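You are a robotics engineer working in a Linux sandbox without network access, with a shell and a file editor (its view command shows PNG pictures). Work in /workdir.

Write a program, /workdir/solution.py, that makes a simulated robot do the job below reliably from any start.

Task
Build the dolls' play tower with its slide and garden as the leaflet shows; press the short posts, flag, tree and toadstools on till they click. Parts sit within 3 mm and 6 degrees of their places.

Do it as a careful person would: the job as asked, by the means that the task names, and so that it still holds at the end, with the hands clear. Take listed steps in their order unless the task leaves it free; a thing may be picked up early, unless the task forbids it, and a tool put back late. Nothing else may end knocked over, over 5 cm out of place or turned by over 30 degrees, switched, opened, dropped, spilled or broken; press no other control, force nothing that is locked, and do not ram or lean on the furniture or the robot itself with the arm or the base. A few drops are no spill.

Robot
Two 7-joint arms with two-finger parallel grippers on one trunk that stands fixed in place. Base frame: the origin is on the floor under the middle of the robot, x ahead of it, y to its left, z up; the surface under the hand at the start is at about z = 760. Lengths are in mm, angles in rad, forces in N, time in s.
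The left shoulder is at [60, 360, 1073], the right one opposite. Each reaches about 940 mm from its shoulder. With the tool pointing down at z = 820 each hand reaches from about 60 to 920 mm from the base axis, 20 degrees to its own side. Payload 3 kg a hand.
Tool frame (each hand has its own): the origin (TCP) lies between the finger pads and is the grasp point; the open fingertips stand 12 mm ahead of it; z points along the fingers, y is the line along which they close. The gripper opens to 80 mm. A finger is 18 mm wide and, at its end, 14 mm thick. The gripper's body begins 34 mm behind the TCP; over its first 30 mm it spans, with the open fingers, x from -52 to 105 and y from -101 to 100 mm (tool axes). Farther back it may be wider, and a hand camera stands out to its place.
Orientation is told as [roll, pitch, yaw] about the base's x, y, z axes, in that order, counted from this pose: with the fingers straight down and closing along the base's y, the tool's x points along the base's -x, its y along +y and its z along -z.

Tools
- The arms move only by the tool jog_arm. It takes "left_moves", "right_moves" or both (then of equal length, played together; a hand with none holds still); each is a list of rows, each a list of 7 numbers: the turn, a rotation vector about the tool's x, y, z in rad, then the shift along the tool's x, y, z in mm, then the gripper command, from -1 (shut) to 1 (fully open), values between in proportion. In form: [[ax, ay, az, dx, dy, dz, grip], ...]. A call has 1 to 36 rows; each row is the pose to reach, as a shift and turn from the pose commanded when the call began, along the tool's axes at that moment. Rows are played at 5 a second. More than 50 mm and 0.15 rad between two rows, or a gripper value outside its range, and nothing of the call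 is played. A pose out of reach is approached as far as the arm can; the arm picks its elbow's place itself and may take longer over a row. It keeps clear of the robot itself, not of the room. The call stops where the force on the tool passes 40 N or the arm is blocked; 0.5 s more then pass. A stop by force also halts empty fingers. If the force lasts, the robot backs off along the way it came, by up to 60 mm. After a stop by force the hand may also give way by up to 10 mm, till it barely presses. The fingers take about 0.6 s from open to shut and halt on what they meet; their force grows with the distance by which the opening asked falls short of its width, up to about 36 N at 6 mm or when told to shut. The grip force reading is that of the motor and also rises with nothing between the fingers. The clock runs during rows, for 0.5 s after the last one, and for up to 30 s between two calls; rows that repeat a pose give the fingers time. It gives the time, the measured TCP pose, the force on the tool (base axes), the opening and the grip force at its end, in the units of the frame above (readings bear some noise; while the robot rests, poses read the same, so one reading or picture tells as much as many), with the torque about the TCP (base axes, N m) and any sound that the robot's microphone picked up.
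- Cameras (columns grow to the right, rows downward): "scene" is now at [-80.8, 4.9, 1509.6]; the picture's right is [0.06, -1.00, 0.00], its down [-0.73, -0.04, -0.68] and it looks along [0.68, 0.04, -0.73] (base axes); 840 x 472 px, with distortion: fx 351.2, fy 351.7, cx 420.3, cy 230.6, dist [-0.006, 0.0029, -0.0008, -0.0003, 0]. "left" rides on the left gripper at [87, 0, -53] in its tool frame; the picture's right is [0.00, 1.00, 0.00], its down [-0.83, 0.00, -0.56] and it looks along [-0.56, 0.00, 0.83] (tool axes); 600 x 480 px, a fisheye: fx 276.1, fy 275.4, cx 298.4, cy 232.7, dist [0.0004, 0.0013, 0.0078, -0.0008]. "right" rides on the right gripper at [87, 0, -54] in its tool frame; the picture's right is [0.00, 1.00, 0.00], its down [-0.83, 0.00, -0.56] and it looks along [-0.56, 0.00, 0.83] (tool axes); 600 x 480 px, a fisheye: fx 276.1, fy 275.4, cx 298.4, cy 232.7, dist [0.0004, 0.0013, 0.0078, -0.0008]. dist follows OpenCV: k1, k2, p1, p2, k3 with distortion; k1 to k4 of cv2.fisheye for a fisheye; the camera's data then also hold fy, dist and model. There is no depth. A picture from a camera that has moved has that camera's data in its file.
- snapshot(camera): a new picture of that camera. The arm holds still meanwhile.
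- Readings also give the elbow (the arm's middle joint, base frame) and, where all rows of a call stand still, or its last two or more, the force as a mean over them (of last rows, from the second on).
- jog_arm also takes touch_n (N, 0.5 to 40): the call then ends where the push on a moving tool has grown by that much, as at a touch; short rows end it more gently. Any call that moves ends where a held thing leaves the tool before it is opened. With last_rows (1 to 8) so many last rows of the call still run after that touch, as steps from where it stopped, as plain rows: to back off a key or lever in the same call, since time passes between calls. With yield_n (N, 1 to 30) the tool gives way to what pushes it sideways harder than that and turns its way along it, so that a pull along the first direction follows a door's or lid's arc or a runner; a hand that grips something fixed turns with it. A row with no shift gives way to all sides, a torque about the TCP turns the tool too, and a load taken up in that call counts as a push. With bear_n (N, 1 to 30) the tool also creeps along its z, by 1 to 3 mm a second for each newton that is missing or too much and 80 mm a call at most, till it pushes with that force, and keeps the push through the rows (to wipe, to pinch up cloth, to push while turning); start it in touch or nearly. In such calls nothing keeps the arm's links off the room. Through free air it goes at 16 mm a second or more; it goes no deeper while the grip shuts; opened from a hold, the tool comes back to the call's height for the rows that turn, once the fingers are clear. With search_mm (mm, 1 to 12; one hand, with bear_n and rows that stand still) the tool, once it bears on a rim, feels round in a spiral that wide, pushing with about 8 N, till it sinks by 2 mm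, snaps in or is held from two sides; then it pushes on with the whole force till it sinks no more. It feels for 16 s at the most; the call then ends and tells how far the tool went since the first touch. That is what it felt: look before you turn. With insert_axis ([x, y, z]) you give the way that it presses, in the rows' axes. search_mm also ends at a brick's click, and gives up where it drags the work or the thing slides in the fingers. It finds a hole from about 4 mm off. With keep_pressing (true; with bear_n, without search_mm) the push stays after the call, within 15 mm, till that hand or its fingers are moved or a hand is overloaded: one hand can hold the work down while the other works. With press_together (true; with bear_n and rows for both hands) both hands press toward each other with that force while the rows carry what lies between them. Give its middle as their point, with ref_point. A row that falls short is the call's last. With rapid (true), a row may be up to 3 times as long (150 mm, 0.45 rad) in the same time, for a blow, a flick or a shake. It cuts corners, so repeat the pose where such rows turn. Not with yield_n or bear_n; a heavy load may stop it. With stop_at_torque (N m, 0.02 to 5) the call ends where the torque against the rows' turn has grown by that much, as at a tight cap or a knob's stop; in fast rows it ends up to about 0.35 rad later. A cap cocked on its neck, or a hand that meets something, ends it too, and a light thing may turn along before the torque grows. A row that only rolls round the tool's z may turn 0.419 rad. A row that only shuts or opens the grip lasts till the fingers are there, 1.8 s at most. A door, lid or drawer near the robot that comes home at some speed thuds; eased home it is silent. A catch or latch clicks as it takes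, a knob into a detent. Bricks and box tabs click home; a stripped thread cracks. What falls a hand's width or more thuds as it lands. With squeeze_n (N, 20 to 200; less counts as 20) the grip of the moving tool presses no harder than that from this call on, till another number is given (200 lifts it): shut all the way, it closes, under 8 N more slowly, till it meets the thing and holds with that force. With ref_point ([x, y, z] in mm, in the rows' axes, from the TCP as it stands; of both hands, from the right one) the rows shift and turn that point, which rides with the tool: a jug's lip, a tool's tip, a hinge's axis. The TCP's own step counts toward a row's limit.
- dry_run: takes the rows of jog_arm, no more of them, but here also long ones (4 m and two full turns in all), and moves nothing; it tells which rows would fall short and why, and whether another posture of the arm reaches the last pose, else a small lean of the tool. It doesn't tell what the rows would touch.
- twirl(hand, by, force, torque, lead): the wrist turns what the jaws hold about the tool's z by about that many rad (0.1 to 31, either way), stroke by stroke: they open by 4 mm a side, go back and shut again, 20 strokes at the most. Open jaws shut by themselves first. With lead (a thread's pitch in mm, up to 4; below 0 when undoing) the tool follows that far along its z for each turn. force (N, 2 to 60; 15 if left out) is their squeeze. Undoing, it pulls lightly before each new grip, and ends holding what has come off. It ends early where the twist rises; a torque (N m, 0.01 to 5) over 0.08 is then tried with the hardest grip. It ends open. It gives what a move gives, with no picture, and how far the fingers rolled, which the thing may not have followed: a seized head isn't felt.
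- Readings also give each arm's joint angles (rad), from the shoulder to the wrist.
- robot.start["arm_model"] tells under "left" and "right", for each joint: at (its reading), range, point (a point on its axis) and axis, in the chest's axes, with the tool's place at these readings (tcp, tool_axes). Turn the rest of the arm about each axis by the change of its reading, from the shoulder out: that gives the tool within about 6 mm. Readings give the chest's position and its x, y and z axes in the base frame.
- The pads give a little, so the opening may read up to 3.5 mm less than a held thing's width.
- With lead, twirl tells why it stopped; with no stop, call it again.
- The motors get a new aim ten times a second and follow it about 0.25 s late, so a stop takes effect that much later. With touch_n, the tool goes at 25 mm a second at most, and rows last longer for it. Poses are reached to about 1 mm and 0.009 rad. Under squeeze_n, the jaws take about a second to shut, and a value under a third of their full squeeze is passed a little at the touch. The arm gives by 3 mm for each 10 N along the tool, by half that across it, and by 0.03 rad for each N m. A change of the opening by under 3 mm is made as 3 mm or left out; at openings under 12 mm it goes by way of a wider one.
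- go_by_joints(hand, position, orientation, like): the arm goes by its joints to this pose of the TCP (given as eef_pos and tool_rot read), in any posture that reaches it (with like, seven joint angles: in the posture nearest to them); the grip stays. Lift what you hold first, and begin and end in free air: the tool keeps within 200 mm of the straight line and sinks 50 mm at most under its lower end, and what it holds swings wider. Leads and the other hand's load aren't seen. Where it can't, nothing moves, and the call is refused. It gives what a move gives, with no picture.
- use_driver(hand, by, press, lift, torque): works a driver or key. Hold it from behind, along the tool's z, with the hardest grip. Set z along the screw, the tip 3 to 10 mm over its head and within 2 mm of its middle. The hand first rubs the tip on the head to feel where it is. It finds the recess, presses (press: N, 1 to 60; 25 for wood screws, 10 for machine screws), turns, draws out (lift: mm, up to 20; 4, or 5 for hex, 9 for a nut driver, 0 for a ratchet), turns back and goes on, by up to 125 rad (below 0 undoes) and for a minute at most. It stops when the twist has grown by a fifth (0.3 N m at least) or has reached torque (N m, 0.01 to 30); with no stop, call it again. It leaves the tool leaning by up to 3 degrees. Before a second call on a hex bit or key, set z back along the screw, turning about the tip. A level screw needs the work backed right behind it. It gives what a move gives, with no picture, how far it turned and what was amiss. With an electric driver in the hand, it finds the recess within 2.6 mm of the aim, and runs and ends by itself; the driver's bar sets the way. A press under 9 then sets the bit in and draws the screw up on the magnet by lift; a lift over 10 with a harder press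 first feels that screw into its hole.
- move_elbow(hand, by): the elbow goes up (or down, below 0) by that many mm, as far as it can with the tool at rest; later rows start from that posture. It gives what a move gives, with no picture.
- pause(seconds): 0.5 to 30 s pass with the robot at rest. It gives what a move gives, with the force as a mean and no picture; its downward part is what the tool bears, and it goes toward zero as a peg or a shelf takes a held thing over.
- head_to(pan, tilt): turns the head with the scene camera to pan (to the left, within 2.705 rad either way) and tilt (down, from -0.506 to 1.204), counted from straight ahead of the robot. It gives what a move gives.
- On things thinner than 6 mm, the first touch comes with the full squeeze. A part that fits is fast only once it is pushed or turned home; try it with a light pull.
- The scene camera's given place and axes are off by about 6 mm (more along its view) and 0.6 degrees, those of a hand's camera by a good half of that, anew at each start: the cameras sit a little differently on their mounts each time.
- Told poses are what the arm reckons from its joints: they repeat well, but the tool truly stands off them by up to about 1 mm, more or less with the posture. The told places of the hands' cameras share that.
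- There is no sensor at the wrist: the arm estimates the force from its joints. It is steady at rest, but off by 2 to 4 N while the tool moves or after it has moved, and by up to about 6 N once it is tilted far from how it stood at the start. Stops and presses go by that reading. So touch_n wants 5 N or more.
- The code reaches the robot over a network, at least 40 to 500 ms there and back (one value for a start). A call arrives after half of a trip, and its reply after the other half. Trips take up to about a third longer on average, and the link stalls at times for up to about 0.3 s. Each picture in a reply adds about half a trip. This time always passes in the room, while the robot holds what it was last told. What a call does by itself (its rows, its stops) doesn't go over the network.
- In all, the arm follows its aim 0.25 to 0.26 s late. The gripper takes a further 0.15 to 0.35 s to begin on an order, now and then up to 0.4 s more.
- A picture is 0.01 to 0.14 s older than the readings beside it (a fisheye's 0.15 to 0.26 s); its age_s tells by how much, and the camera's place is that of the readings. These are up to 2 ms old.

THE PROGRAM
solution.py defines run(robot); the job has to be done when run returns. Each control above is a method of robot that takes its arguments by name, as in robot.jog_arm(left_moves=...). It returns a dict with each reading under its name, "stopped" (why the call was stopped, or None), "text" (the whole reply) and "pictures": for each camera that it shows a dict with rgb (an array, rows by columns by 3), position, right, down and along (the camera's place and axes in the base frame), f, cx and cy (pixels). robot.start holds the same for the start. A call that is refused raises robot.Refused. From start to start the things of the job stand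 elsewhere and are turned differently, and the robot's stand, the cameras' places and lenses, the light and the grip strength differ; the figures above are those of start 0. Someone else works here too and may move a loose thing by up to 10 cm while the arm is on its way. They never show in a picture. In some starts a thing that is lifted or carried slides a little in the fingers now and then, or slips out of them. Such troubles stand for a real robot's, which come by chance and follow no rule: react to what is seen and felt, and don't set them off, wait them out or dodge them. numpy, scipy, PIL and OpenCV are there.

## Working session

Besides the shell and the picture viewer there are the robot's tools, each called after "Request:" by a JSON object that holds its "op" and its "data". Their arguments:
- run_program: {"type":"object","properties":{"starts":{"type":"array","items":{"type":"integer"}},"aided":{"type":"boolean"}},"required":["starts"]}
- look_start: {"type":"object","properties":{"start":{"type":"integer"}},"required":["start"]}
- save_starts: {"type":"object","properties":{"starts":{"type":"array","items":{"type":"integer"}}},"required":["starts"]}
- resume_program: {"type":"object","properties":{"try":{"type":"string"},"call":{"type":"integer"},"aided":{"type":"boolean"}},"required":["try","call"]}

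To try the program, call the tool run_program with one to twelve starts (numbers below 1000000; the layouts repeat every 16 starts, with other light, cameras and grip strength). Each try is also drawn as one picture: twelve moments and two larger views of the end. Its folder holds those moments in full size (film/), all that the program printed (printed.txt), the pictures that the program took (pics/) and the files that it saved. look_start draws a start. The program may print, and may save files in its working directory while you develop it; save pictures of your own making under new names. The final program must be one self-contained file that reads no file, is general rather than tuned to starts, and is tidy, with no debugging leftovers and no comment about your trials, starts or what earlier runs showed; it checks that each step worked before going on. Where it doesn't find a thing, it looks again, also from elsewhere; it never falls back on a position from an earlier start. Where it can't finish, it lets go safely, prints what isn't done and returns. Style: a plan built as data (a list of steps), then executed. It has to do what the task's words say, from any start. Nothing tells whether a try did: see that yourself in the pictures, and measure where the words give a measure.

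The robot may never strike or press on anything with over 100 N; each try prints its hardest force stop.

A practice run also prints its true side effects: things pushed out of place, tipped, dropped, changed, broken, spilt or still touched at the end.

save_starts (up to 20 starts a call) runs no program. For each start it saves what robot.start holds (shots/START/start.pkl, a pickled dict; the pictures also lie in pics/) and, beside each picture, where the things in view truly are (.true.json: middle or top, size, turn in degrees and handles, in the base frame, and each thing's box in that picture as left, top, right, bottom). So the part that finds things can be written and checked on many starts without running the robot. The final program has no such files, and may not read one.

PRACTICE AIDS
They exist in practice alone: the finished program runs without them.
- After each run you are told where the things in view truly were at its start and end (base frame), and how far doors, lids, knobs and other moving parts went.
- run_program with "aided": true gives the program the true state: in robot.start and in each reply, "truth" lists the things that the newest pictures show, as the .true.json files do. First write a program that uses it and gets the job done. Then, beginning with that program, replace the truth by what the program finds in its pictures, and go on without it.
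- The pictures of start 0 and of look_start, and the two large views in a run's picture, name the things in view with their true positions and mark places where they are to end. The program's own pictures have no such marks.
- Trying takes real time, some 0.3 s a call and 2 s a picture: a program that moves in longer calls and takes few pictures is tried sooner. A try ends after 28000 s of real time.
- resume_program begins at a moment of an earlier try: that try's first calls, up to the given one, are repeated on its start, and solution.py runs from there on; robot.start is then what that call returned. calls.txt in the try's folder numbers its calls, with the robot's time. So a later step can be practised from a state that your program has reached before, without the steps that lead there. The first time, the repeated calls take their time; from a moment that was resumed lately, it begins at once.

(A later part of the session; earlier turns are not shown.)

```bash
cd /workdir; cat src/e_table.py
```

```text
# ---------------------------------------------------------------------------
# What lies on the table, as far as the pictures have shown it
# ---------------------------------------------------------------------------

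# How far a thing may be expected from its pose: shifts along x, y, z and turns about them.
LYING = (6, 6, 1.0, 0.003, 0.003, 0.12)
SEATED = (1, 1, 4, 0.02, 0.02, 0.05)
ANYHOW = (6, 6, 6, 0.15, 0.15, 0.15)


@dataclass(eq=False)
class Thing:
    kind: Kind
    pose: np.ndarray
    doubt: float = 6.0        # how far off the pose may be
    step: Step = None         # the step that built it in
    clicked: bool = False
    lost: bool = False
    laid_out: bool = False    # whether a hand has laid it where it is
    searches: int = 0
    missed_from: list = field(default_factory=list)   # the camera's places from which it did not show as expected

    def miss(self, view):
        """Takes it for lost, unless a view from the same place has raised that alarm before. Tells whether it does."""
        eye = view.pose[:3, 3]
        self.lost = all(np.linalg.norm(eye - other) > 30 for other in self.missed_from)
        self.missed_from.append(eye)
        return self.lost

    @property
    def middle(self):
        return apply(self.pose, self.kind.solid.middle)

    def outside(self, points):
        """How far the points lie beside the thing's outline on the table; below 0 within it."""
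        return (np.abs(apply(inverse(self.pose), points)[..., :2]) - self.kind.solid.high[:2]).max(-1)

    def covers(self, points):
        return self.outside(points) < 0


def varied(kind, pose, values):
    """The pose, shifted and turned about the kind's middle along the axes in which it is given."""
    middle = apply(pose, kind.solid.middle)
    return shift(*middle) @ nudge(values) @ shift(*-middle) @ pose


def offset_between(kind, pose, other):
    """The distance and the angle between two poses of a kind, leaving out the turns that do not change it."""
    gap = float(np.linalg.norm(apply(pose, kind.solid.middle) - apply(other, kind.solid.middle)))
    if not kind.folds:
        return gap, lean(inverse(pose) @ other)
    return gap, min(angle_between(pose @ alike, other) for alike in kind.turns)


def aligned(kind, pose, like):
    """Of the poses in which the kind looks the same as at pose, the one that is turned most nearly as like is."""
    if kind.folds:
        return min((pose @ alike for alike in kind.turns), key=lambda option: angle_between(option, like))
    between = inverse(pose) @ like
    return pose @ turn(z=math.atan2(between[1, 0] - between[0, 1], between[0, 0] + between[1, 1]))


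def rivals(kind, scored, most):
    """The best of the (score, pose) guesses that are turned unlike each other."""
    scored, chosen = sorted(scored, key=lambda guess: -guess[0]), []
    for score, pose in scored:
        if len(chosen) == most or chosen and score < 0.6 * scored[0][0]:
            break
        if all(offset_between(kind, pose, rival)[1] > 0.45 for rival in chosen):
            chosen.append(pose)
    return chosen


class Table:
    def __init__(self):
        self.height = 760.0
        self.plate = None
        self.trays, self.parts = [], []
        self.clutter = np.zeros((0, 3), np.float32)
        self.bare_spots, self.holders = [], []

    @property
    def things(self):
        return self.parts + [self.plate] * (self.plate is not None)

    def missing(self, kind):
        return dict(KIT)[kind] - sum(part.kind is kind for part in self.parts)

    def level(self, pose):
        """The pose that lies flat on the table where the given one does."""
        return shift(*pose[:2, 3], self.height) @ turn(z=heading(pose))

    def floor(self, points):
        """The height of the table, tray or plate under the points."""
        heights = np.full(points.shape[:-1], self.height)
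        for tray in self.trays:
            heights[tray.covers(points)] = self.height + TRAY_FLOOR
        if self.plate:
            heights[self.plate.covers(points)] = self.height + PLATE_TOP
        return heights

    def settled(self, kind, pose):
        """The pose in which a kind comes to rest when it is let go at this one."""
        middle = apply(pose, kind.solid.middle)
        return shift(*middle[:2], self.floor(middle[None])[0]) @ kind.toppled(pose)

    def beyond_work(self, points):
        """How far the points lie beside or behind the trays and the plate, where other people's things stand."""
        bases = self.trays + [self.plate] * (self.plate is not None)
        if not bases:
            return np.full(points.shape[:-1], 200.0)
        gaps = np.min([base.outside(points) for base in bases], axis=0)
        front = min(apply(base.pose, base.kind.solid.corners)[:, 0].min() for base in bases)
        return np.minimum(gaps, points[..., 0] - front)

    def map_clutter(self, views):
        """Keeps the points near the work that stand on the table and through which no view shows a bare surface."""
        grid = level_grid(8.0)[:, :, None] + np.outer(self.height + np.arange(16, 270, 8.0), UP)
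        beyond = self.beyond_work(grid[:, :, 0])
        nearby = (beyond > 8) & (beyond < 140)
        points = grid[nearby]
        hidden, bare = np.zeros(points.shape[:2]), np.zeros(points.shape[:2], bool)
        for view in views:
            pixels = view.pixels(apply(inverse(view.pose), points))
            shown = sample(view.open_part, pixels) > 0.9
            clear = sample(cv2.blur(view.likely("bare"), (7, 7)), pixels) > 0.85
            bare |= shown & clear
            hidden += shown & ~clear
        filled = np.zeros(grid.shape[:3], bool)
        filled[nearby] = ~bare & (hidden >= 3)
        lumps = ndimage.label(ndimage.binary_dilation(filled), np.ones((3, 3, 3)))[0]
        self.clutter = grid[filled & np.isin(lumps, lumps[:, :, :3])].astype(np.float32)

    def map_bare_spots(self, views):
        """Keeps places in front of the work where the table is bare all round."""
        grid = level_grid(8.0) + UP * self.height
        votes, voters = 0, 0.5
        for view in views:
            pixels = view.pixels(apply(inverse(view.pose), grid))
            shown = sample(view.open_part, pixels) > 0.9
            votes, voters = votes + shown * sample(view.likely("white"), pixels), voters + shown
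        bare = ndimage.binary_erosion(votes / voters > 0.6, np.ones((17, 17)), border_value=1)
        spots = grid[::7, ::7][bare[::7, ::7]]
        self.bare_spots = spots[(self.beyond_work(spots) < 0) & (np.abs(spots[:, 1]) < 330)]

    def obstacles(self, without=(), ahead=()):
        """Points all over the things that the hand and its load must keep clear of, once the steps ahead are done."""
        clouds = [apply(thing.pose, thing.kind.solid.surface) for thing in self.parts if thing not in without]
        clouds += [apply(self.seat(step), step.kind.solid.surface) for step in ahead]
        if self.plate:
            clouds.append(apply(self.plate.pose, PLATE.solid.surface[PLATE.solid.surface[:, 2] > PLATE_TOP + 1]))
        clouds += [apply(tray.pose, TRAY_RIM.surface) for tray in self.trays]
        clouds += [apply(pose, kind.holder.surface) for kind, pose in self.holders]
        return np.vstack(clouds + [[0, 0, 0]]).astype(np.float32)

    def blockers(self, view, kind, pose, without=None):
        """The hand and the things that may hide a part of the kind at this pose, in the camera's frame."""
        to_camera = inverse(view.pose)
        target = apply(to_camera @ pose, kind.solid.middle)
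        found = [(view.hand, to_camera @ view.tool)] + [(kind.screen, to_camera @ pose)] * (kind.screen is not None)
        for thing in self.parts:
            middle, radius = apply(to_camera, thing.middle), thing.kind.solid.radius
            along = np.clip(middle @ unit(target), 0, np.linalg.norm(target))
            if thing is not without and np.linalg.norm(middle - along * unit(target)) < radius + kind.solid.radius:
                found.append((thing.kind.solid, to_camera @ thing.pose))
        return found

    def sights(self, views, kind, pose, without=None):
        """What there is to fit of a kind at about this pose; the posts that are fast in the plate count as a part of it."""
        looks = [(shape, colour, without) for shape, colour in kind.looks]
        if kind is PLATE:
            looks.append((PLATE_HOLES, "dark", None))
            looks += [(part.step.shape, part.kind.colour, part) for part in self.parts if part.step and part.kind is SHORT_POST]
        return [(view, shape, colour, self.blockers(view, kind, pose, itself)) for view in views for shape, colour, itself in looks]

    def fitted(self, views, kind, pose, sigmas=LYING, reaches=(6, 3, 2), without=None):
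        """The pose near the given one that the views show, and how well they do."""
        sights = self.sights(views, kind, pose, without)
        to_cameras = [inverse(sight[0].pose) for sight in sights]

        def poses_at(values):
            moved = varied(kind, pose, values)
            return [to_camera @ moved for to_camera in to_cameras]

        result = fit(sights, poses_at, sigmas, reaches)
        return varied(kind, pose, result.values), result

    def overlaps(self, kind, pose, without=None, leeway=0.03):
        """Whether a kind at this pose would be in the same place as a known thing."""
        points = apply(pose, kind.solid.surface[::5])
        middle = apply(pose, kind.solid.middle)
        for thing in self.trays if kind is TRAY else self.parts:
            apart = np.linalg.norm(thing.middle - middle)
            if thing is without or thing.lost or apart > thing.kind.solid.radius + kind.solid.radius:
                continue
            within = (thing.kind.solid.gap(apply(inverse(thing.pose), points)) < -1).mean()
            if apart < 10 or within > (0.03 if thing.kind.colour == kind.colour else leeway):
                return True
        return False

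    def search(self, views, kind, allowed=None, rest=None, without=None):
        """Yields the poses at which the views show the kind at rest, best guess first; allowed picks the places to try."""
        if kind in (TRAY, PLATE):
            found, reaches = flat_guesses(views, kind, self.height), (16, 10, 5, 3, 2)
        else:
            found, reaches = guesses(views, kind, shift(z=kind.raised) if rest is None else rest, self.floor, allowed), (8, 5, 3, 2)
        found.sort(key=lambda guess: -guess[0])
        for _ in range(10):
            if not found or found[0][0] < 0.15:
                return
            place = apply(found[0][1], kind.solid.middle)
            here = [np.linalg.norm(apply(pose, kind.solid.middle) - place) < 0.6 * kind.solid.radius for _, pose in found]
            fits = [self.fitted(views, kind, pose, reaches=reaches, without=without)
                    for pose in rivals(kind, list(compress(found, here)), 4)]
            found = [guess for guess, near in zip(found, here) if not near]
            pose, result = max(fits, key=lambda pair: pair[1].score)
            shows = result.faint and result.filled > 0.62 if kind in (TRAY, PLATE) else result.good and result.filled > 0.7
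            if shows and result.matched > 25 and not self.overlaps(kind, pose, without):
                yield pose, result

    def find_plate(self, views):
        self.plate = next((Thing(PLATE, pose) for pose, _ in self.search(views, PLATE)), None)
        return self.plate is not None

    def find_trays(self, views):
        self.trays = []
        for pose, _ in islice(self.search(views, TRAY), TRAY_COUNT):
            self.trays.append(Thing(TRAY, pose))
        return len(self.trays) == TRAY_COUNT

    def free_depths(self, view, thing):
        """How far off a lost thing would show in each direction of a view: up to other parts, but not before like ones."""
        depths = np.full(view.coarse_rays.shape[:2], 2000, np.float32)
        for part in self.parts:
            if not part.lost:
                reached = view.depths(part.kind.solid, part.pose)
                depths = np.minimum(depths, np.where(np.isfinite(reached) & (part.kind.colour == thing.kind.colour), 0, reached))
        return view.enlarged(cv2.erode(depths, np.ones((2, 2))))

    def clues(self, views, thing, place):
        """Lists the spots round a place where the views show the colour of a lost part, the likeliest first."""
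        radius = thing.kind.looks[0][0].radius
        step = float(np.clip(radius / 8, 4, 8))
        cells = level_grid(step)
        allowed = around(place, 240)(cells) & (self.beyond_work(cells) < 110)
        if not allowed.any():
            return []
        cells, allowed = (array[np.ix_(allowed.any(1), allowed.any(0))] for array in (cells, allowed))
        grid = cells[:, :, None] + np.outer(self.height + np.arange(4, 240, step), UP)
        points, votes, voters = grid[allowed], 0, 0
        for view in views:
            local = apply(inverse(view.pose), points)
            pixels = view.pixels(local)
            shown = sample(view.open_part, pixels) * (np.linalg.norm(local, axis=-1) < sample(self.free_depths(view, thing), pixels))
            votes, voters = votes + shown * sample(cv2.dilate(view.likely(thing.kind.colour), None), pixels), voters + shown
        filled = np.zeros(grid.shape[:3], np.float32)
        filled[allowed] = (votes > 1.5) * (votes > 0.7 * voters) * votes * (points[..., 2] > self.floor(points) + 1)
        density = ndimage.gaussian_filter(filled, radius / 3 / step) - ndimage.gaussian_filter(filled, radius / step)
        density /= 1 + np.linalg.norm((grid - thing.middle)[..., :2], axis=-1) / 300
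        spots, evidence, weights = [], grid[filled > 0], filled[filled > 0]
        while len(spots) < 3 and density.max() > 0.01:
            spot = grid[np.unravel_index(density.argmax(), density.shape)]
            density[np.linalg.norm(grid - spot, axis=-1) < radius + 15] = 0
            for _ in range(3):
                spot = np.average(evidence, axis=0, weights=weights * (np.linalg.norm(evidence - spot, axis=1) < 1.2 * radius) + 1e-9)
            if all(np.linalg.norm(spot - other) > 15 for other in spots):
                spots.append(spot)
        return spots

    def locate(self, views, thing, spot):
        """Seeks a lost part at a spot, however it may be turned. Tells whether it was found."""
        kind, found, masked = thing.kind, [], [copy(view) for view in views]
        for view in masked:
            view.open_part = view.open_part * (self.free_depths(view, thing) > np.linalg.norm(spot - view.pose[:3, 3]))
        for pose in rivals(kind, guesses_at(masked, kind, spot), 10):
            for reaches in ((12, 8, 5), (5, 3, 2)):
                pose, result = self.fitted(views, kind, pose, ANYHOW, reaches, thing)
            found.append((result.score, pose, result))
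            rest, middle = kind.toppled(pose), apply(pose, kind.solid.middle)
            floor, base = self.floor(middle[None])[0], middle[2] - apply(rest, kind.solid.middle)[2]
            pose, result = self.fitted(views, kind, shift(*middle[:2], floor if base < floor + 4 else base) @ rest, without=thing)
            found.append((result.score * (1.3 if lean(pose) < 0.05 else 1.2), pose, result))
        trace("locate", kind.name, spot.round(), *[f"| {s:.0f} {p[:3, 3].round()} {lean(p) / DEG:.0f} {r.share:.2f} {r.filled:.2f}" for s, p, r in sorted(found, key=lambda o: -o[0])[:3]])
        _, pose, result = max(found, key=lambda option: option[0])
        return result.good and self.accept(thing, pose, result)

    def supported(self, thing, pose):
        """Whether the thing at this pose would rest on something."""
        points = apply(pose, thing.kind.solid.surface)
        return (points[:, 2].min() > self.height - 4 and ((points[:, 2] - self.floor(points)).min() < 10
                or cKDTree(self.obstacles([thing])).query(points)[0].min() < 6))

    def accept(self, thing, pose, result):
        """Takes the pose for a lost thing if enough of it shows and it could lie so. Tells whether that is the case."""
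        crowded = thing is not self.plate and self.overlaps(thing.kind, pose, thing, 0.2 if result.sure else 0.03)
        if result.matched < 60 or crowded or not self.supported(thing, pose):
            return False
        self.update(thing, pose, 3.0)
        return True

    def update(self, thing, pose, doubt):
        thing.doubt, thing.lost, thing.searches = doubt, False, 0
        if thing.kind.two_faced and pose[2, 2] < 0:
            pose = pose @ shift(z=thing.kind.solid.high[2]) @ turn(x=math.pi)
        if thing is self.plate:
            self.move_plate(pose)
        else:
            thing.pose = aligned(thing.kind, pose, thing.pose)

    def follow(self, view, thing):
        """Brings a thing's pose up to date from a view. Tells whether it is not where it was."""
        kind, sight = thing.kind, view.pose[:3, 3] - thing.middle
        doubt = 2 + sight @ sight / (60 * max(sight[2], 1))
        if doubt > 14:
            return False
        pose, result = self.fitted([view], kind, thing.pose, reaches=(10, 5, 3, 2), without=thing)
        if result.sought < (250 if thing is self.plate else 50):
            return False
        if not result.sure and result.filled < 0.75:
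            rest = shift(*-thing.pose[:2, 3], -self.floor(thing.middle[None])[0]) @ thing.pose
            for other, better in islice(self.search([view], kind, around(thing.middle, 130), rest, thing), 1):
                if better.sure and better.share > result.share + 0.15 and thing.miss(view):
                    trace("elsewhere", kind.name, (other - thing.pose)[:3, 3], round(result.share, 2), round(result.filled, 2), round(better.share, 2))
                    if result.filled < 0.45 and not kind.pale:
                        self.update(thing, other, doubt)
                        thing.lost = True
                    return True
        if not result.good:
            trace("unsure", kind.name, round(result.share, 2), round(result.filled, 2), round(result.sought), round(doubt))
            return result.filled < 0.45 and result.sought > 80 and doubt < 10 and thing.miss(view)
        gap, angle = offset_between(kind, thing.pose, pose)
        moved = gap > doubt + thing.doubt or (angle > 0.2 and result.sure)
        if moved:
            trace("moved", kind.name, (pose - thing.pose)[:3, 3], round(angle, 2), round(result.share, 2), round(doubt))
        if moved or doubt < 1.2 * thing.doubt:
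            self.update(thing, pose, doubt)
        return moved

    def review(self, view, things):
        """Follows those of the things that are loose, and raises Changed if one of them has been moved."""
        moved = [thing.kind.name for thing in things if not (thing.step or thing.lost) and self.follow(view, thing)]
        if moved:
            raise Changed(f"not where it was: {', '.join(moved)}")

    def seat(self, step):
        return self.plate.pose @ step.seat

    def sits(self, part, step):
        """Whether the part is in the step's seat. One that has clicked there is taken to be home."""
        seat = self.seat(step)
        x, y, z = part.middle - apply(seat, part.kind.solid.middle)
        gap, angle = offset_between(part.kind, part.pose, seat)
        near = gap < 12 if part.clicked else math.hypot(x, y) < 3.5 and -6 < z < 2.5 and angle < 0.1
        return part.kind is step.kind and not part.lost and near

    def perched(self, views, part, seat, pose):
        """The measured pose of a part, unless it is a railing under one end of which too much of the deck shows."""
        gaps = []
        for view in views if part.kind is RAILING else []:
            facing = unit(apply(inverse(seat), view.pose[:3, 3]))[1]
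            points = apply(inverse(view.pose) @ seat, RAILING_ENDS * [1, np.sign(facing), 1])
            upper, pixels = points[RAILING_ENDS[..., 2] > 9], view.pixels(points)
            clear = unhidden(unit(upper), np.linalg.norm(upper, axis=1), self.blockers(view, RAILING, seat, part))
            if abs(facing) > 0.25 and clear.all() and view.shows(pixels).all():
                gaps.append(sample(view.likely(DECK.colour), pixels).mean(1) * np.ptp(RAILING_ENDS[..., 2]))
        trace("gaps", *gaps) if gaps else None  # dev
        gaps = np.mean(gaps or [(0, 0)], axis=0)
        return seat @ RAILING_PERCHES[gaps.argmax()] if np.ptp(gaps) > 3 or gaps.max() > 6.5 else pose

    def blocks(self, part, step):
        """Whether a part lies where the step's part has to come down."""
        points = apply(inverse(self.seat(step)) @ part.pose, part.kind.solid.surface)
        return any(step.kind.solid.gap(points - UP * height).min() < 2 for height in (0, step.travel, 2 * step.travel))

    def depth(self, part):
        """How deep the part stands in one of its seats."""
        offsets = [(step, (part.pose - self.seat(step))[:3, 3]) for step in PLAN if step.kind is part.kind]
        return max([step.travel - z for step, (x, y, z) in offsets if math.hypot(x, y) < 6 and z > -6] + [0.0])

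    def free_spots(self, part):
        """Lists (cost, place) on the bare table where the part could be put, best first."""
        others = np.array([other.middle[:2] for other in self.parts if other is not part])
        found = [((max(170 - np.linalg.norm(others - spot[:2], axis=1).min(), 0) / 30) ** 2
                  + (np.linalg.norm(spot - self.plate.middle) / 300) ** 2, spot) for spot in self.bare_spots]
        return sorted(found, key=lambda pair: pair[0])

    def stands(self, part):
        """Lists (cost, pose, depth) where the part could be set aside upright, on the table or in a holder."""
        kind = part.kind
        if kind.stands:
            yaws = np.arange(0, 2 * math.pi / kind.folds, math.pi / 2) if kind.folds else [0]
            return [(cost, shift(*spot) @ turn(z=yaw), 0.0) for cost, spot in self.free_spots(part) for yaw in yaws][:20]
        return [(4.0, pose, HOLDER_DEPTH) for held, pose in self.holders
                if held is kind and all(other is part or distance(other.pose, pose) > 20 for other in self.parts)]

    def measure_tray(self, views, tray):
        """Brings a tray's pose up to date, with its holders."""
        pose, result = self.fitted(views, TRAY, self.level(tray.pose), reaches=(16, 8, 5, 3))
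        trace("tray", result.values.round(2), round(result.share, 2), round(result.matched))
        if result.share > 0.3:
            moved = self.level(pose) @ inverse(tray.pose)
            self.holders = [(kind, moved @ at if tray.covers(at[:3, 3]) else at) for kind, at in self.holders]
            tray.pose = self.level(pose)

    def move_plate(self, pose):
        """Takes a new pose of the plate, with what is built on it."""
        pose = self.level(pose)
        for part in self.parts:
            if part.step:
                part.pose = pose @ inverse(self.plate.pose) @ part.pose
        self.plate.pose = pose


def around(place, radius):
    return lambda points: np.linalg.norm(points[..., :2] - place[:2], axis=-1) < radius
```

```bash
cd /workdir; cat src/d_arm.py; cat dev/t106.py; cat dev/core.py; cat dev/rec.py
```

```text
# ---------------------------------------------------------------------------
# The arms
# ---------------------------------------------------------------------------

FULL_OPENING = 80.0
WRIST_BACK, WRIST_OFFSET = 207.0, 88.0
UPPER_ARM, FOREARM = 326.6, 392.8
SHORTEST_STRETCH, LONGEST_STRETCH = 220.0, 708.0
SPIN_RANGE = (-201 * DEG, 112 * DEG)
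LEAST_BEND = 45 * DEG         # between the fingers and the line from the shoulder to the wrist
GREATEST_SWIVEL = 28 * DEG    # of the elbow from its highest place
WOUND = 2.3                   # a first joint beyond this has swung round behind the upper arm and is near its limit
NEUTRAL_HAND, NEUTRAL_JOINTS = (580, 400), [0.0, 0.0, 0.0, 2.0, 0.0, 1.1, 0.0]
PARKED_HAND, PARKED_FOREARM = (380, 520), (170, 400)      # ahead and to the arm's own side
ARM_GAP = 270.0               # from the wrist to the other arm's parked forearm
GIVE = 0.55                   # mm for each newton
GUARD = 9.0                   # the force at which a move near things ends
TOUCHED, OVERLOADED, LEFT_THE_TOOL = "changed by as much as was asked", "passed its limit", "left the tool"


@cache
def hand_boxes(opening):
    """The hand as (lowest corner, highest corner) of boxes in the tool's frame, each mirrored in y; pads first."""
    inner = opening / 2
    return np.array([
        [(-9, inner, -7), (9, inner + 14, 12)],
        [(-10, inner + 1, -15), (10, inner + 19, -7)],
        [(-11, inner + 3, -34), (11, inner + 26, -15)],
        [(-22, -103, -75), (22, 103, -34)],
        [(-32, -103, -112), (32, 103, -75)],
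        [(-53, -17, -85), (-20, 17, -44)],
        [(75, -15, -88), (112, 15, -46)],
        [(20, -15, -105), (100, 15, -80)],
        [(-46, -90, -160), (46, 90, -112)],
        [(-48, -48, -270), (48, 48, -160)],
    ], np.float32)


# The dark pads as they show with the fingers wide open.
OPEN_PADS = [Shape([box((-9.3, 9.9), (side * 40.55, side * 49.1), (-5.5, 8.5))]) for side in (1, -1)]


def hand_in_view(opening):
    """The fingers and the palm, which hide a part of each picture."""
    pieces = [box(*corners.T) for corners in hand_boxes(opening)[:4]]
    return Shape(pieces + [piece * [1, -1, 1] for piece in pieces[:3]], 200)


class Trouble(Exception):
    """A move or a check that did not work."""


class Changed(Trouble):
    """Something is no longer where it was."""


class Arm:
    """One arm with its gripper and camera: what it can reach, and the calls that move it."""

    def __init__(self, robot, name):
        self.robot, self.name = robot, name
        self.side = 1 if name == "left" else -1
        self.shoulder = np.add(robot.start["chest position"], robot.start["arm_model"][name]["point"][1])
        self.clicks = 0
        self._read(robot.start)
        self.opening = FULL_OPENING
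        self.camera = inverse(self.pose) @ told_pose(robot.start["pictures"][name])
        self.mount = np.eye(4)
        self.white_balance = white_balance(robot.start["pictures"][name])
        self.failures = []        # the tool's poses at which something did not work

    def _read(self, reply):
        self.reply = reply
        self.pose = shift(*reply[f"{self.name}_eef_pos"])
        self.pose[:3, :3] = Rotation.from_euler("xyz", reply[f"{self.name}_tool_rot"]).as_matrix() @ FINGERS_DOWN[:3, :3]
        self.width = reply[f"{self.name}_width"]
        self.force = np.array(reply[f"{self.name}_ft_force"], float)
        self.elbow = np.array(reply[f"{self.name}_elbow"], float)
        self.wound = abs(reply[f"{self.name}_joint angles"][0]) > WOUND
        self.clicks += any(sound in str(reply.get("heard")) for sound in ("snap", "click"))
        if reply.get("heard"):
            trace("heard", reply["heard"])

    def _inward(self, position, axis):
        """The direction across the tool's axis in which the wrist joins the forearm."""
        toward = self.shoulder - position + WRIST_BACK * axis
        return unit(toward - axis * (toward @ axis))

    def wrist(self, pose):
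        position, axis = pose[:3, 3], pose[:3, 2]
        return position - WRIST_BACK * axis + WRIST_OFFSET * self._inward(position, axis)

    def stretch(self, pose):
        return float(np.linalg.norm(self.wrist(pose) - self.shoulder))

    def spin(self, pose):
        """About the angle of the last joint, counted alike for both arms."""
        inward = self._inward(pose[:3, 3], pose[:3, 2])
        middle = sum(SPIN_RANGE) / 2
        return wrap(self.side * math.atan2(inward @ pose[:3, 1], inward @ pose[:3, 0]) - middle) + middle

    def posed(self, position, axis, spin):
        """The tool's pose with this position, direction and angle of the last joint."""
        inward = self._inward(position, axis)
        pose = shift(*position)
        pose[:3, :3] = np.column_stack([inward, np.cross(axis, inward), axis])
        return pose @ turn(z=-self.side * spin)

    def gap_to_other(self, pose):
        x, y, _ = apply(pose, -UP * WRIST_BACK)
        return math.dist((x, -self.side * y), PARKED_FOREARM)

    def reaches(self, pose, leeway=0.0):
        """Whether the pose is within the arm's limits, widened by so many mm or degrees."""
        return (SHORTEST_STRETCH - leeway < self.stretch(pose) < LONGEST_STRETCH + leeway
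                and SPIN_RANGE[0] - leeway * DEG < self.spin(pose) < SPIN_RANGE[1] + leeway * DEG
                and pose[:3, 2] @ unit(apply(pose, -UP * WRIST_BACK) - self.shoulder) < math.cos(LEAST_BEND - leeway * DEG)
                and self.gap_to_other(pose) > ARM_GAP - leeway)

    def drawn_in(self, pose):
        """The pose, moved level toward the shoulder or away from it as far as is needed to reach it."""
        offset = self.wrist(pose) - self.shoulder
        least, most = (math.sqrt(max(span ** 2 - offset[2] ** 2, 0)) for span in (SHORTEST_STRETCH + 100, LONGEST_STRETCH - 2))
        return shift(*unit(offset[:2]) * np.clip(np.linalg.norm(offset[:2]), least, most) - offset[:2]) @ pose

    def forearm(self, pose):
        """Points along the forearm, from the wrist on, with the elbow up."""
        wrist = self.wrist(pose)
        span = np.linalg.norm(self.shoulder - wrist)
        along = (self.shoulder - wrist) / span
        cosine = min((FOREARM ** 2 + span ** 2 - UPPER_ARM ** 2) / (2 * FOREARM * span), 1)
        direction = cosine * along + 0.5 * math.sqrt(1 - cosine ** 2) * unit(UP - along * along[2])
        return wrist + np.outer([0, 70, 140, 210], direction)

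    def between(self, start, goal, share):
        """The pose a share of the way from start to goal that keeps the last joint in its range."""
        spins = self.spin(start), self.spin(goal)
        if angle_between(start, goal) < 0.3 and abs(spins[1] - spins[0]) < math.pi:
            return blend(start, goal, share)
        position, axis, spin = (a + (b - a) * share for a, b in ((start[:3, 3], goal[:3, 3]), (start[:3, 2], goal[:3, 2]), spins))
        return self.posed(position, unit(axis), spin)

    def through(self, waypoints, step, angle=0.14):
        """Poses through the waypoints, with the first of them, no farther apart than step and angle."""
        poses = waypoints[:1]
        for start, goal in zip(waypoints, waypoints[1:]):
            count, leg = math.ceil(max(distance(start, goal) / step, 1)), None
            while not leg or max(map(angle_between, leg, leg[1:])) > angle:
                leg = [self.between(start, goal, share) for share in np.linspace(0, 1, count + 1)]
                count += 1 + count // 8
            if distance(start, goal) > 0.01 or angle_between(start, goal) > 1e-4:
                poses += leg[1:]
        return poses

    def outlook(self, target, distance_off, spin, tilt):
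        """The tool's pose from which the camera looks at the target, as nearly as the arm reaches."""
        toward = target - self.shoulder
        pose = turn(z=math.atan2(toward[1], toward[0]) + self.side * spin) @ turn(y=tilt) @ FINGERS_DOWN
        pose[:3, 3] = target - apply(pose @ self.camera, UP * distance_off)
        return self.drawn_in(pose)

    def _rows(self, poses):
        steps = [inverse(self.pose) @ pose for pose in poses]
        return [[*map(float, rotation_vector(step)), *map(float, step[:3, 3]), self.opening / 40 - 1] for step in steps]

    def _order(self, control, **arguments):
        try:
            self._read(control(**arguments))
        except self.robot.Refused as refusal:
            raise Trouble(f"refused: {refusal}") from refusal

    def play(self, poses, **options):
        """Plays the poses as rows. Gives the reason if the arm stopped on the way."""
        for first in range(0, len(poses), 36):
            if first:
                self.expect(poses[first - 1])
            self._order(self.robot.jog_arm, **{f"{self.name}_moves": self._rows(poses[first:first + 36])}, **options)
            if self.reply["stopped"]:
                return self.reply["stopped"]
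        return None

    def raise_elbow(self):
        """Brings an elbow that has sunk to one side up again, where the reach and the room are reckoned for it."""
        along = unit(self.wrist(self.pose) - self.shoulder)
        out, up = (unit(way - along * (way @ along)) for way in (self.elbow - self.shoulder, UP))
        if out @ up < math.cos(GREATEST_SWIVEL):
            e0, p0 = self.elbow, self.pose; q0 = self.reply[f"{self.name}_joint angles"]  # dev
            self._order(self.robot.move_elbow, hand=self.name, by=300)
            trace("elbow", self.name, round(math.acos(out @ up) / DEG), e0.round(), self.elbow.round(), round(distance(p0, self.pose), 1), np.array(q0), np.array(self.reply[f"{self.name}_joint angles"]))

    def unwind(self, pose):
        """Goes to a pose in free air by the joints, into the posture that the reach is reckoned for."""
        orientation = Rotation.from_matrix((pose @ FINGERS_DOWN)[:3, :3]).as_euler("xyz")
        q0, p0 = self.reply[f"{self.name}_joint angles"], self.pose  # dev
        self._order(self.robot.go_by_joints, hand=self.name, position=pose[:3, 3].tolist(), orientation=orientation.tolist(),
                    like=NEUTRAL_JOINTS)
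        trace("unwound", self.name, np.array(q0), np.array(self.reply[f"{self.name}_joint angles"]), round(distance(p0, pose), 1), round(distance(self.pose, pose), 1), self.reply["stopped"])

    def path(self, waypoints, step):
        """Rows through the waypoints, easing round each."""
        poses = []
        for start, goal in zip([self.pose] + waypoints, waypoints):
            leg = self.through([start, goal], step)[1:]
            poses += leg + leg[-1:]
        return poses + waypoints[-1:]

    def expect(self, goal):
        if distance(self.pose, goal) > 10 or angle_between(self.pose, goal) > 0.07:
            trace("short", distance(self.pose, goal), angle_between(self.pose, goal), self.reply["text"][-300:])
            raise Trouble("the arm fell short")

    def move(self, waypoints, step):
        stopped = self.play(self.path(waypoints, step))
        if stopped:
            raise Trouble(stopped)
        self.expect(waypoints[-1])

    def touch(self, poses, force):
        """Plays the poses till the force has grown by so much. Tells whether it has."""
        stopped = self.play(poses, touch_n=force)
        if stopped and TOUCHED not in stopped and OVERLOADED not in stopped:
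            raise Trouble(stopped)
        return bool(stopped)

    def ease(self, waypoints, step=20.0):
        """Moves near things, and gives up if something resists twice in the same place."""
        poses, touched = self.path(waypoints, step), []
        while self.touch(poses, GUARD) and distance(self.pose, waypoints[-1]) > 2:
            trace("touched", round(distance(waypoints[-1], self.pose), 1), self.force)
            if len(touched) > 2 or any(distance(place, self.pose) < 2 for place in touched):
                raise Trouble("the hand met something")
            touched.append(self.pose)
            poses = poses[min(range(len(poses)), key=lambda k: distance(poses[k], self.pose)):]
        self.expect(waypoints[-1])

    def push(self, way, force):
        """Goes slowly along a vector till the force has grown by so much. Tells whether it has."""
        return self.touch(self.path([shift(*way) @ self.pose], 1.0), force)

    def press(self, force):
        """Presses down from a touch, a little toward the shoulder, since the arm gives way outward under load."""
        inward = unit((self.shoulder - self.pose[:3, 3]) * [1, 1, 0])
        missing = max(force - max(self.force[2], 0), 5)
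        start, way = self.pose, (0.15 * inward - UP) * (GIVE * missing + 3)
        if not self.push(way, missing):
            # Rows count from the pose that was asked, which now lies beyond the one that the hand has.
            self.play([shift(*(self.pose - start)[:3, 3] - way) @ self.pose])

    def grip(self, opening):
        self.opening = float(np.clip(opening, 0, FULL_OPENING))
        self.play([self.pose] * 2)

    def look(self):
        view = View(self.robot.snapshot(camera=self.name)["pictures"][self.name], self)
        self.pose = view.tool = view.told @ inverse(self.camera)
        view.hand = hand_in_view(self.width)
        return view


from core import *
_t=trace; trace=lambda *a:None
f='033_start88'
calls=[283,289,292,294,299,301,303,307]
b,seen=replay(f,269,308)
ims=[]
for c in [k for k in sorted(seen) if k>288]:
    v,things=seen[c]; p=[p for k,p in things if k is SLIDE][0]
    im=overlay(v,[(SLIDE.looks[0][0],inverse(v.pose)@p)],size=(450,380),whole=c>=299); cv2.putText(im,str(c),(4,16),0,.6,(255,0,0),2); ims.append(im)
save('v',tile(ims,4))
R=Replay(f)
for c in range(293,312):
    nm,k,rep=R.log[c-1]; a='right' if 'right_moves' in k else 'left'; print(c,nm,a,rep.get(a+'_eef_pos'),rep.get(a+'_ft_force'),rep.get(a+'_width'),rep.get(a+'_tool_rot'),rep.get('stopped'),rep.get('heard'))
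import glob,pickle,sys,os,json,time
for _f in sorted(glob.glob('/workdir/src/[a-y]_*.py')):
    exec(compile(open(_f).read(),_f,'exec'))
class FakeRobot:
    class Refused(Exception): pass
    def __init__(s,start): s.start=start
def save(name,rgb):
    if rgb.dtype!=np.uint8: rgb=(np.clip(rgb,0,1)*255).astype(np.uint8)
    cv2.imwrite('/workdir/pics/'+name+'.png',np.ascontiguousarray(rgb[...,::-1]))
def overlay(view,items,k=4,pad=14,size=None,flip=True,whole=False):
    """items: (shape, pose in camera frame)"""
    px=np.vstack([view.pixels(apply(T,s.outline(inverse(T)[:3,3],2000)[0])) for s,T in items]+[np.zeros((0,2))])
    px=px[(np.abs(px)<2000).all(1)]
    if whole or not len(px): lo=np.zeros(2);hi=view.size
    else: lo=np.maximum(px.min(0)-pad,0).astype(int); hi=np.minimum(px.max(0)+pad,view.size).astype(int)
    if size:
        k=min(size[0]/(hi-lo)[0],size[1]/(hi-lo)[1]); c=(lo+hi)/2; W,H=size
    else:
        c=(lo+hi)/2; W,H=((hi-lo)*k).astype(int)
    M=np.array([[k,0,W/2-k*c[0]],[0,k,H/2-k*c[1]]])
    if flip: M=np.array([[-k,0,W/2+k*c[0]],[0,-k,H/2+k*c[1]]])
    im=(np.clip(cv2.warpAffine(view.rgb,M,(int(W),int(H)),flags=cv2.INTER_CUBIC),0,1)*255).astype(np.uint8)
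    for u in px@M[:,:2].T+M[:,2]:
        cv2.circle(im,(int(round(u[0]*16)),int(round(u[1]*16))),14 if k>1.6 else 6,(255,255,0),-1,cv2.LINE_AA,4)
    return im
def ortho(view,cam,o,ex,ey,w,h,res=5,step=10,grid=True):
    u=(np.arange(int(w*res))+.5)/res-w/2; v=h/2-(np.arange(int(h*res))+.5)/res
    P=np.asarray(o,float)+u[None,:,None]*np.asarray(ex,float)+v[:,None,None]*np.asarray(ey,float)
    im=(np.clip(cv2.remap(view.rgb,view.pixels(apply(inverse(cam),P)).astype(np.float32),None,cv2.INTER_CUBIC),0,1)*255).astype(np.uint8)
    if grid:
      for k in range(-60,61):
        x=int(round((k*step+w/2)*res-.5)); y=int(round((h/2-k*step)*res-.5))
        if 0<=x<im.shape[1]:
            im[::4,x]=(255,255,255) if k else (0,0,255); cv2.putText(im,str(k*step),(x+2,12),0,.4,(0,0,0),1)
        if 0<=y<im.shape[0]:
            im[y,::4]=(255,255,255) if k else (0,0,255); cv2.putText(im,str(k*step),(2,y-2),0,.4,(0,0,0),1)
    return im
def tile(ims,cols):
    H=max(i.shape[0] for i in ims); W=max(i.shape[1] for i in ims)
    ims=[np.pad(i,((0,H-i.shape[0]),(0,W-i.shape[1]),(0,0))) for i in ims]
    ims+= [np.zeros_like(ims[0])]*(-len(ims)%cols)
    return np.vstack([np.hstack(ims[i:i+cols]) for i in range(0,len(ims),cols)])
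def truth(s):
    T={}
    for c in ['scene','left','right']:
        for t in json.load(open(f'/workdir/shots/{s}/pics/000_{c}.true.json'))['things']:
            T[(t['name'],tuple(t['centre']))]=t
    o={}
    for t in T.values(): o.setdefault(t['name'],[]).append(t)
    return o
np.set_printoptions(precision=2,suppress=True,linewidth=160)
class Replay:
    class Refused(Exception): pass
    class End(BaseException): pass
    def __init__(s,folder,stop=None):
        f=glob.glob(f'/workdir/runs/{folder}/rec.pkl')[0]
        s.start,s.log=pickle.load(open(f,'rb')); s.n=0; s.stop=stop
    def __getattr__(s,name):
        def call(**kw):
            if s.n>=len(s.log) or s.n==s.stop: raise s.End()
            nm,k,rep=s.log[s.n]; s.n+=1
            if nm!=name: print('replay diverged at',s.n,nm,name); raise s.End()
            if isinstance(rep,tuple): raise s.Refused(rep[1])
            rep=dict(rep)
            if rep.get('pictures'): rep['pictures']={c:{**p,'rgb':cv2.imdecode(p['rgb'],1)} for c,p in rep['pictures'].items()}
            return rep
        return call
class _U(pickle.Unpickler):
    def persistent_load(s,p):
        K={k.name:k for k in [k for k,_ in KIT]+[TRAY,PLATE]}
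        return {'kind':lambda n:K[n],'step':lambda n:[x for x in PLAN if x.name==n][0],'robot':lambda n:None,'cls':lambda n:globals()[n]}[p[0]](p[1])
@cache
def _wb(folder): return {a:white_balance(p) for a,p in Replay(folder).start['pictures'].items()}
def state(folder,n,robot=None):
    b=Builder.__new__(Builder); b.__dict__.update(_U(open(glob.glob(f'/workdir/runs/{folder}/state_{n}.pkl')[0],'rb')).load())
    for a in b.arms:
        a.robot=robot
        if not hasattr(a,'white_balance'): a.white_balance=_wb(folder)[a.name]
    return b
def trace(*a): print(*a)
def tilt_of(g): return round(math.degrees(math.atan2(g.tool[2,0],-g.tool[2,2])))
def replay(folder,n,stop,show=None):
    """runs the builder on recorded replies from state n up to call stop; gives builder and the views with snapshots of hold/table"""
    R=Replay(folder); base=0
    if R.start.get('clock',1)>0.5: base=min(int(f.split('state_')[1][:-4]) for f in glob.glob(f'/workdir/runs/{folder}/state_*.pkl'))
    R.n=n-base; R.stop=stop-base; b=state(folder,n,R); seen={}; _l=Arm.look; _p=Arm.play; last=[None]
    def note():
        if last[0]:
            k,v=last[0]; seen[k]=(v,[(t.kind,t.pose.copy()) for t in b.table.things]); last[0]=None
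    def look(self):
        note(); v=_l(self); last[0]=(R.n+base,v); return v
    def play(self,*a,**k):
        note(); return _p(self,*a,**k)
    Arm.look=look; Arm.play=play
    try:
        for st in b.open_steps(): b.carry_out(st)
    except R.End: pass
    except Trouble as e: print('Trouble',e)
    finally: note(); Arm.look=_l; Arm.play=_p
    return b,seen
def shown(seen,k,names,size=(420,420),also=(),pad=25):
    v,things=seen[k]; cam=inverse(v.pose)
    c=[(np.linalg.norm(p[:3,3]-v.tool[:3,3]),kd,p) for kd,p in things if kd.name in names]
    _,kd,p=min(c,key=lambda x:x[0])
    return overlay(v,[(kd.looks[0][0],cam@p)]+[(sh,cam@things[-1][1]) for sh in also],size=size,pad=pad)
def views_of(folder,calls,n=None):
    """the recorded views at these calls, with the builder of the last state before the first"""
    ns=sorted(int(f.split('state_')[1][:-4]) for f in glob.glob(f'/workdir/runs/{folder}/state_*.pkl'))
    b=state(folder,n or max([k for k in ns if k<=calls[0]] or ns[:1])); R=Replay(folder); base=ns[0] if R.start.get('clock',1)>0.5 else 0; out=[]
    for c in calls:
        while R.log[c-1-base][0]!='snapshot': c+=1
        nm,k,rep=R.log[c-1-base]; arm=[a for a in b.arms if a.name==k['camera']][0]; p=rep['pictures'][arm.name]
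        w=next((r[arm.name+'_width'] for _,_,r in R.log[c-1-base::-1] if arm.name+'_width' in r),80.)
        v=View({**p,'rgb':cv2.imdecode(p['rgb'],1)},arm); v.tool=v.told@inverse(arm.camera); v.hand=hand_in_view(w); out.append(v)
    return b,out
def both(v,kind,pose,size=(330,330),pad=30):
    import copy
    it=[(kind.looks[0][0],inverse(v.pose)@pose)]; w=copy.copy(v); w.rgb=np.repeat(v.likely(kind.colour)[...,None],3,2)*.7
    return [overlay(v,it,size=size,pad=pad),overlay(w,it,size=size,pad=pad)]
class _P(pickle.Pickler):
    def persistent_id(s,o):
        if isinstance(o,Kind): return ('kind',o.name)
        if isinstance(o,Step): return ('step',o.name)
        if isinstance(o,Replay): return ('robot',0)
        if isinstance(o,type) and globals().get(o.__name__) is o and o.__module__==Kind.__module__: return ('cls',o.__name__)
def save_state(b,path):
    for a in b.arms: a.reply={k:v for k,v in a.reply.items() if k!='pictures'}
    with open(path,'wb') as f: _P(f).dump(b.__dict__)
# dev only: records replies for replay, saves the state at each step for resuming
import pickle as _pk, traceback as _tb, time as _tm, os as _os, json as _js
np.set_printoptions(precision=2,suppress=True,linewidth=200)
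_R=[None]
_LOG=open('trace.txt','w')
def trace(*a): print(f'[{_R[0].base+len(_R[0].log)}]' if _R[0] else '',*a,file=_LOG,flush=True)
class _Rec:
    def __init__(s,r): s._r=r; s.start=r.start; s.Refused=r.Refused; s.log=[]; s.base=0
    def __getattr__(s,name):
        f=getattr(s._r,name)
        def call(**kw):
            try: rep=f(**kw)
            except s.Refused as e:
                s.log.append((name,kw,('refused',str(e)))); trace('REFUSED',name,e); raise
            d=dict(rep)
            if d.get('pictures'): d['pictures']={c:{**p,'rgb':cv2.imencode('.jpg',np.asarray(p['rgb']),[1,98,cv2.IMWRITE_JPEG_SAMPLING_FACTOR,cv2.IMWRITE_JPEG_SAMPLING_FACTOR_444])[1]} for c,p in d['pictures'].items()}
            s.log.append((name,kw,d)); return rep
        return call
_KINDS={k.name:k for k in [k for k,_ in KIT]+[TRAY,PLATE]}
class _P(_pk.Pickler):
    def persistent_id(s,o):
        if isinstance(o,Kind): return ('kind',o.name)
        if isinstance(o,Step) and any(o is x for x in PLAN): return ('step',o.name)
        if isinstance(o,_Rec): return ('robot',0)
        if isinstance(o,type) and globals().get(o.__name__) is o and o.__module__==Kind.__module__: return ('cls',o.__name__)
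class _U(_pk.Unpickler):
    def persistent_load(s,p):
        return {'kind':lambda n:_KINDS[n],'step':lambda n:[x for x in PLAN if x.name==n][0],'robot':lambda n:_R[0],'cls':lambda n:globals()[n]}[p[0]](p[1])
_run=run; _carry=Builder.carry_out
_CFG=_js.load(open('/workdir/dev/cfg.json'))
class _Stop(BaseException): pass
def _saving(self,step,*a):
    n=_R[0].base+len(_R[0].log)
    if step.name==_CFG.get('until'): raise _Stop()
    with open(f'state_{n}.pkl','wb') as f: _P(f).dump(self.__dict__)
    trace('state',step.name); return _carry(self,step,*a)
Builder.carry_out=_saving
def run(robot):
    r=_R[0]=_Rec(robot); t=_tm.time()
    try:
        if robot.start.get('clock',1)>0.5 and _CFG.get('state'):
            r.base=int(_CFG['state'].split('state_')[1].split('.')[0])
            def init(self,robot):
                self.__dict__.update(_U(open(_CFG['state'],'rb')).load())
                for a in self.arms:
                    a.robot=robot
                    if a.name+'_eef_pos' in robot.start: a._read(robot.start)
            Builder.__init__=init; Builder.prepare=lambda self:_CFG.get("inspect") and self.inspect()
            def skipping(self,step,*a):
                if not any(p.step is step for p in self.table.parts): return _saving(self,step,*a)
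            Builder.carry_out=skipping
        _run(r)
    except _Stop: pass
    except Exception as e: trace(_tb.format_exc()); print(repr(e))
    finally:
        _pk.dump((robot.start,r.log),open('rec.pkl','wb')); print('calls',len(r.log),'real s',round(_tm.time()-t),'cpu s',round(_tm.process_time()))
```

View /workdir/pics/v.png

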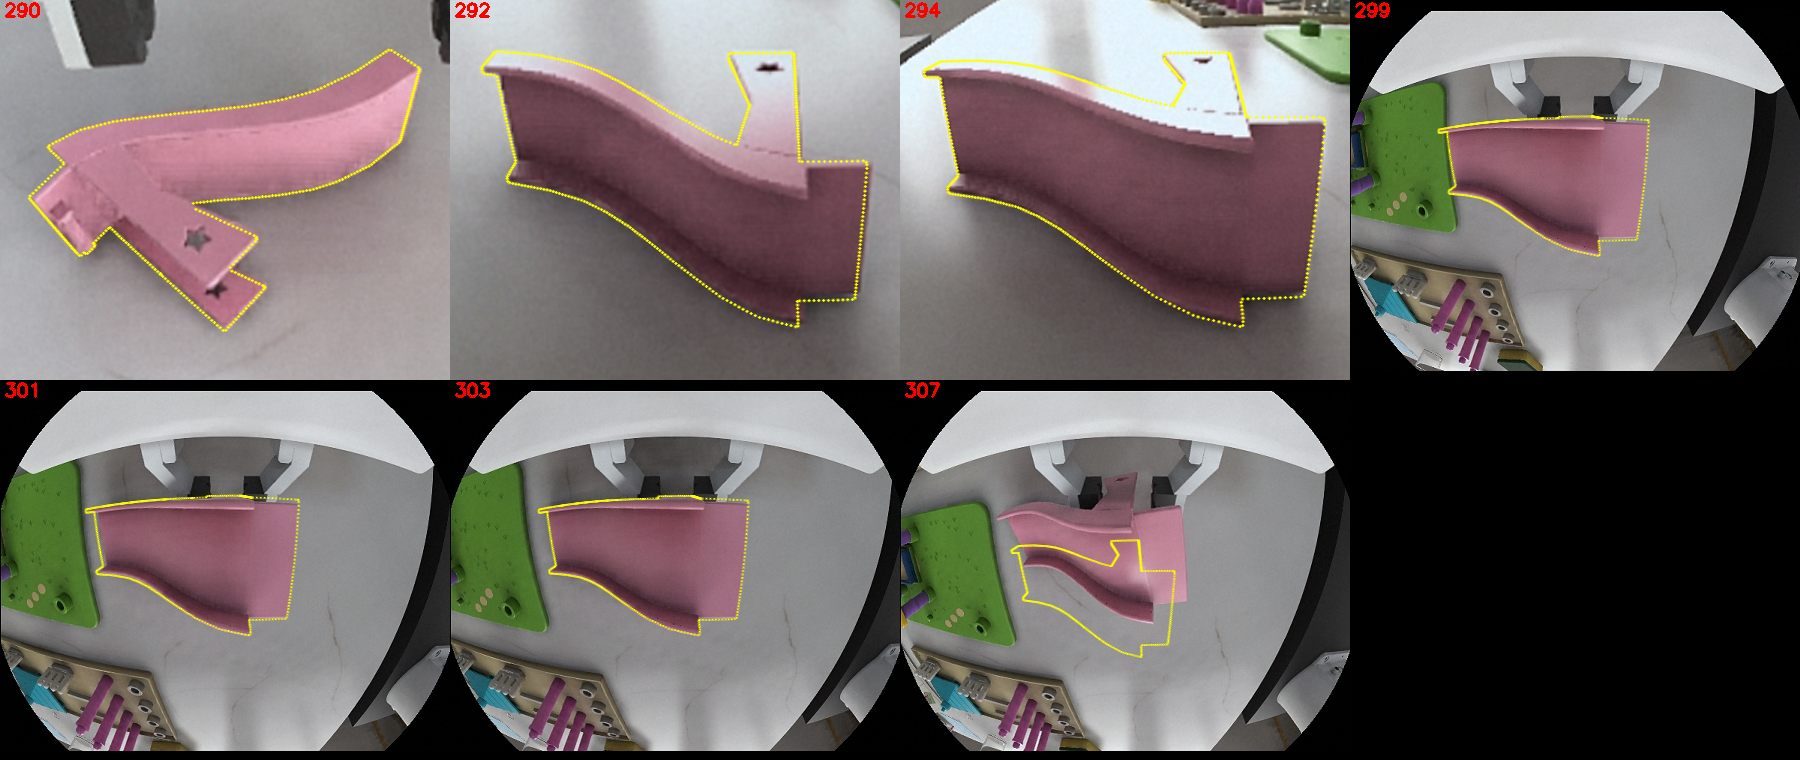

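```bash
cd /workdir; grep -n "" runs/033_start88/trace.txt | sed -n '/\[26[0-9]\]/,/\[33[0-9]\]/p' | cut -c1-220 | head -80; cd dev; python t106.py 2>&1 | tail -22
```

```text
165:[262] sunk [-0.67 -0.31  0.77] [ 0.5  0.2 -0.5]
166:[266] released 0.71 0.90 196 0.07 0.21 37
167:[268] elbow left 29 [ 364.  264. 1146.] [ 364.  264. 1146.] 0.1 [ 0.19  1.12  0.48  0.83 -0.53  1.33 -0.97] [ 0.19  1.12  0.48  0.83 -0.53  1.33 -0.97]
168:[269] plate [-0.17 -0.03 -0.38] [-0.02  0.02  0.01] 0.83 1238
169:[269] placed ladder [-0.87 -1.34 -1.87] [-0.76 -0.14 -0.48] 0.76 0.95 448 plate [696.15  86.1  760.  ]
170:[269] state slide
171:[269] == slide slide left 0 0 (-28, 0, 63) 0.1
172:[270] elbow left 29 [ 364.  264. 1146.] [ 364.  264. 1146.] 1.2 [ 0.19  1.12  0.48  0.83 -0.53  1.33 -0.97] [ 0.19  1.12  0.48  0.83 -0.53  1.33 -0.97]
173:[274] part [-0.05 -0.63  0.1   0.   -0.   -0.01] 0.79 1.0 489
174:[278] TROUBLE stopped in row 4 (left hand): the held thing left the tool; the commanded pose is now the measured one
175:[290] locate slide [ 416. -116.  792.] | 992 [414. -81. 786.] 90 0.78 1.00 | 991 [414. -80. 786.] 90 0.78 1.00 | 979 [414. -80. 786.] 90 0.77 1.00
176:[290] == slide None right 34 56 (-39, -23.75, 30) 8.9
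177:[294] part [1.37 0.14 0.3  0.   0.   0.01] 0.49 0.63 304
178:[299] hold [-0.1 -1.8 -0.8] [-1.5 -0.8  0.5] 0.77 0.91 286 
179:[299] off [-4.35  0.91 46.26] 1.8
180:[301] hold [ 0.3 -1.1 -0.7] [-0.3 -1.2  0.5] 0.65 0.79 234 [ 0.5 -1.5 -0.2] [-1.9 -2.4  1.4] 0.78 0.89 276 SLID
181:[301] off [-0.27 -0.87 12.9 ] 2.0
182:[303] hold [-0.1 -0.2 -0.1] [-0.1  0.2 -0.1] 0.81 0.87 286 
183:[303] off [ 0.55 -0.21  3.75] 0.4
184:[304] sunk [ 2.14 -1.39  2.48] [ 0.4 -1.1  1.6]
185:[307] released 0.00 0.47 0 0.09 0.93 33
186:[307] unsure slide 0.08 0.52 354 5
187:[307] == slide slide left 0 0 (-28, 0, 63) 0.1
188:[308] heard thud
189:[311] unsure slide 0.0 0.0 263 5
190:[311] TROUBLE not where it was: slide
191:[329] elbow right 30 [ 279. -397. 1313.] [ 252. -338. 1337.] 1.0 [-0.48  0.58  0.98  2.   -0.62  0.89 -1.13] [-0.12  0.4   0.58  2.03 -0.3   0.79 -1.34]
192:[332] tray [ 1.34 -0.32 -0.55 -0.    0.   -0.  ] 0.79 1830
unsure slide 0.06 0.51 352 5
== slide slide left 0 0 (-28, 0, 63) 0.1
heard thud
293 jog_arm right [437.6, -146.7, 849.6] [0.3, 0.0, 0.6] 25.5 [0.004, -0.595, 1.333] None None
294 snapshot left None None None None None None
295 jog_arm right [445.3, -121.7, 812.7] [1.7, -0.5, 1.3] 25.5 [0.0, -0.588, 1.34] None None
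296 jog_arm right [445.4, -121.8, 812.8] [1.7, -0.4, 1.3] 17.8 [0.0, -0.588, 1.34] None None
297 jog_arm right [445.3, -121.9, 826.7] [0.8, -0.2, -0.7] 17.8 [0.0, -0.588, 1.34] None None
298 jog_arm right [435.1, 57.0, 841.6] [0.4, 0.1, 0.3] 17.4 [0.002, 0.979, -1.566] None None
299 snapshot left None None None None None None
300 jog_arm right [438.1, 56.4, 807.8] [0.1, -1.5, 0.9] 17.4 [0.049, 0.989, -1.539] None None
301 snapshot left None None None None None None
302 jog_arm right [438.8, 56.4, 797.8] [0.8, -1.2, 1.7] 17.4 [0.058, 1.021, -1.548] None None
303 snapshot left None None None None None None
304 jog_arm right [438.4, 56.2, 796.0] [0.4, -1.1, 1.6] 17.4 [0.073, 1.021, -1.534] stopped in row 7 (right hand): the force on the tool changed by as much as was asked; the commanded pose now lies on the row's line, as far along as the tool got None
305 jog_arm right [438.5, 56.2, 796.0] [0.3, -0.9, 0.8] 26.6 [0.06, 1.019, -1.544] None None
306 jog_arm right [436.0, 17.9, 818.8] [0.5, -0.3, -0.5] 26.6 [0.057, 1.021, -1.548] None None
307 snapshot left None None None None None None
308 jog_arm right [381.4, -522.4, 1098.4] [0.5, 2.3, -0.8] 26.6 [0.009, 0.0, -0.466] None thud
309 jog_arm left [447.5, 83.1, 930.1] [-0.7, -0.1, -0.8] 60.7 [-0.003, -0.003, 3.14] None None
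310 jog_arm left [446.1, 84.1, 930.2] [0.3, -0.9, -1.2] 60.7 [0.006, 0.007, 3.14] None None
311 snapshot left None None None None None None
```

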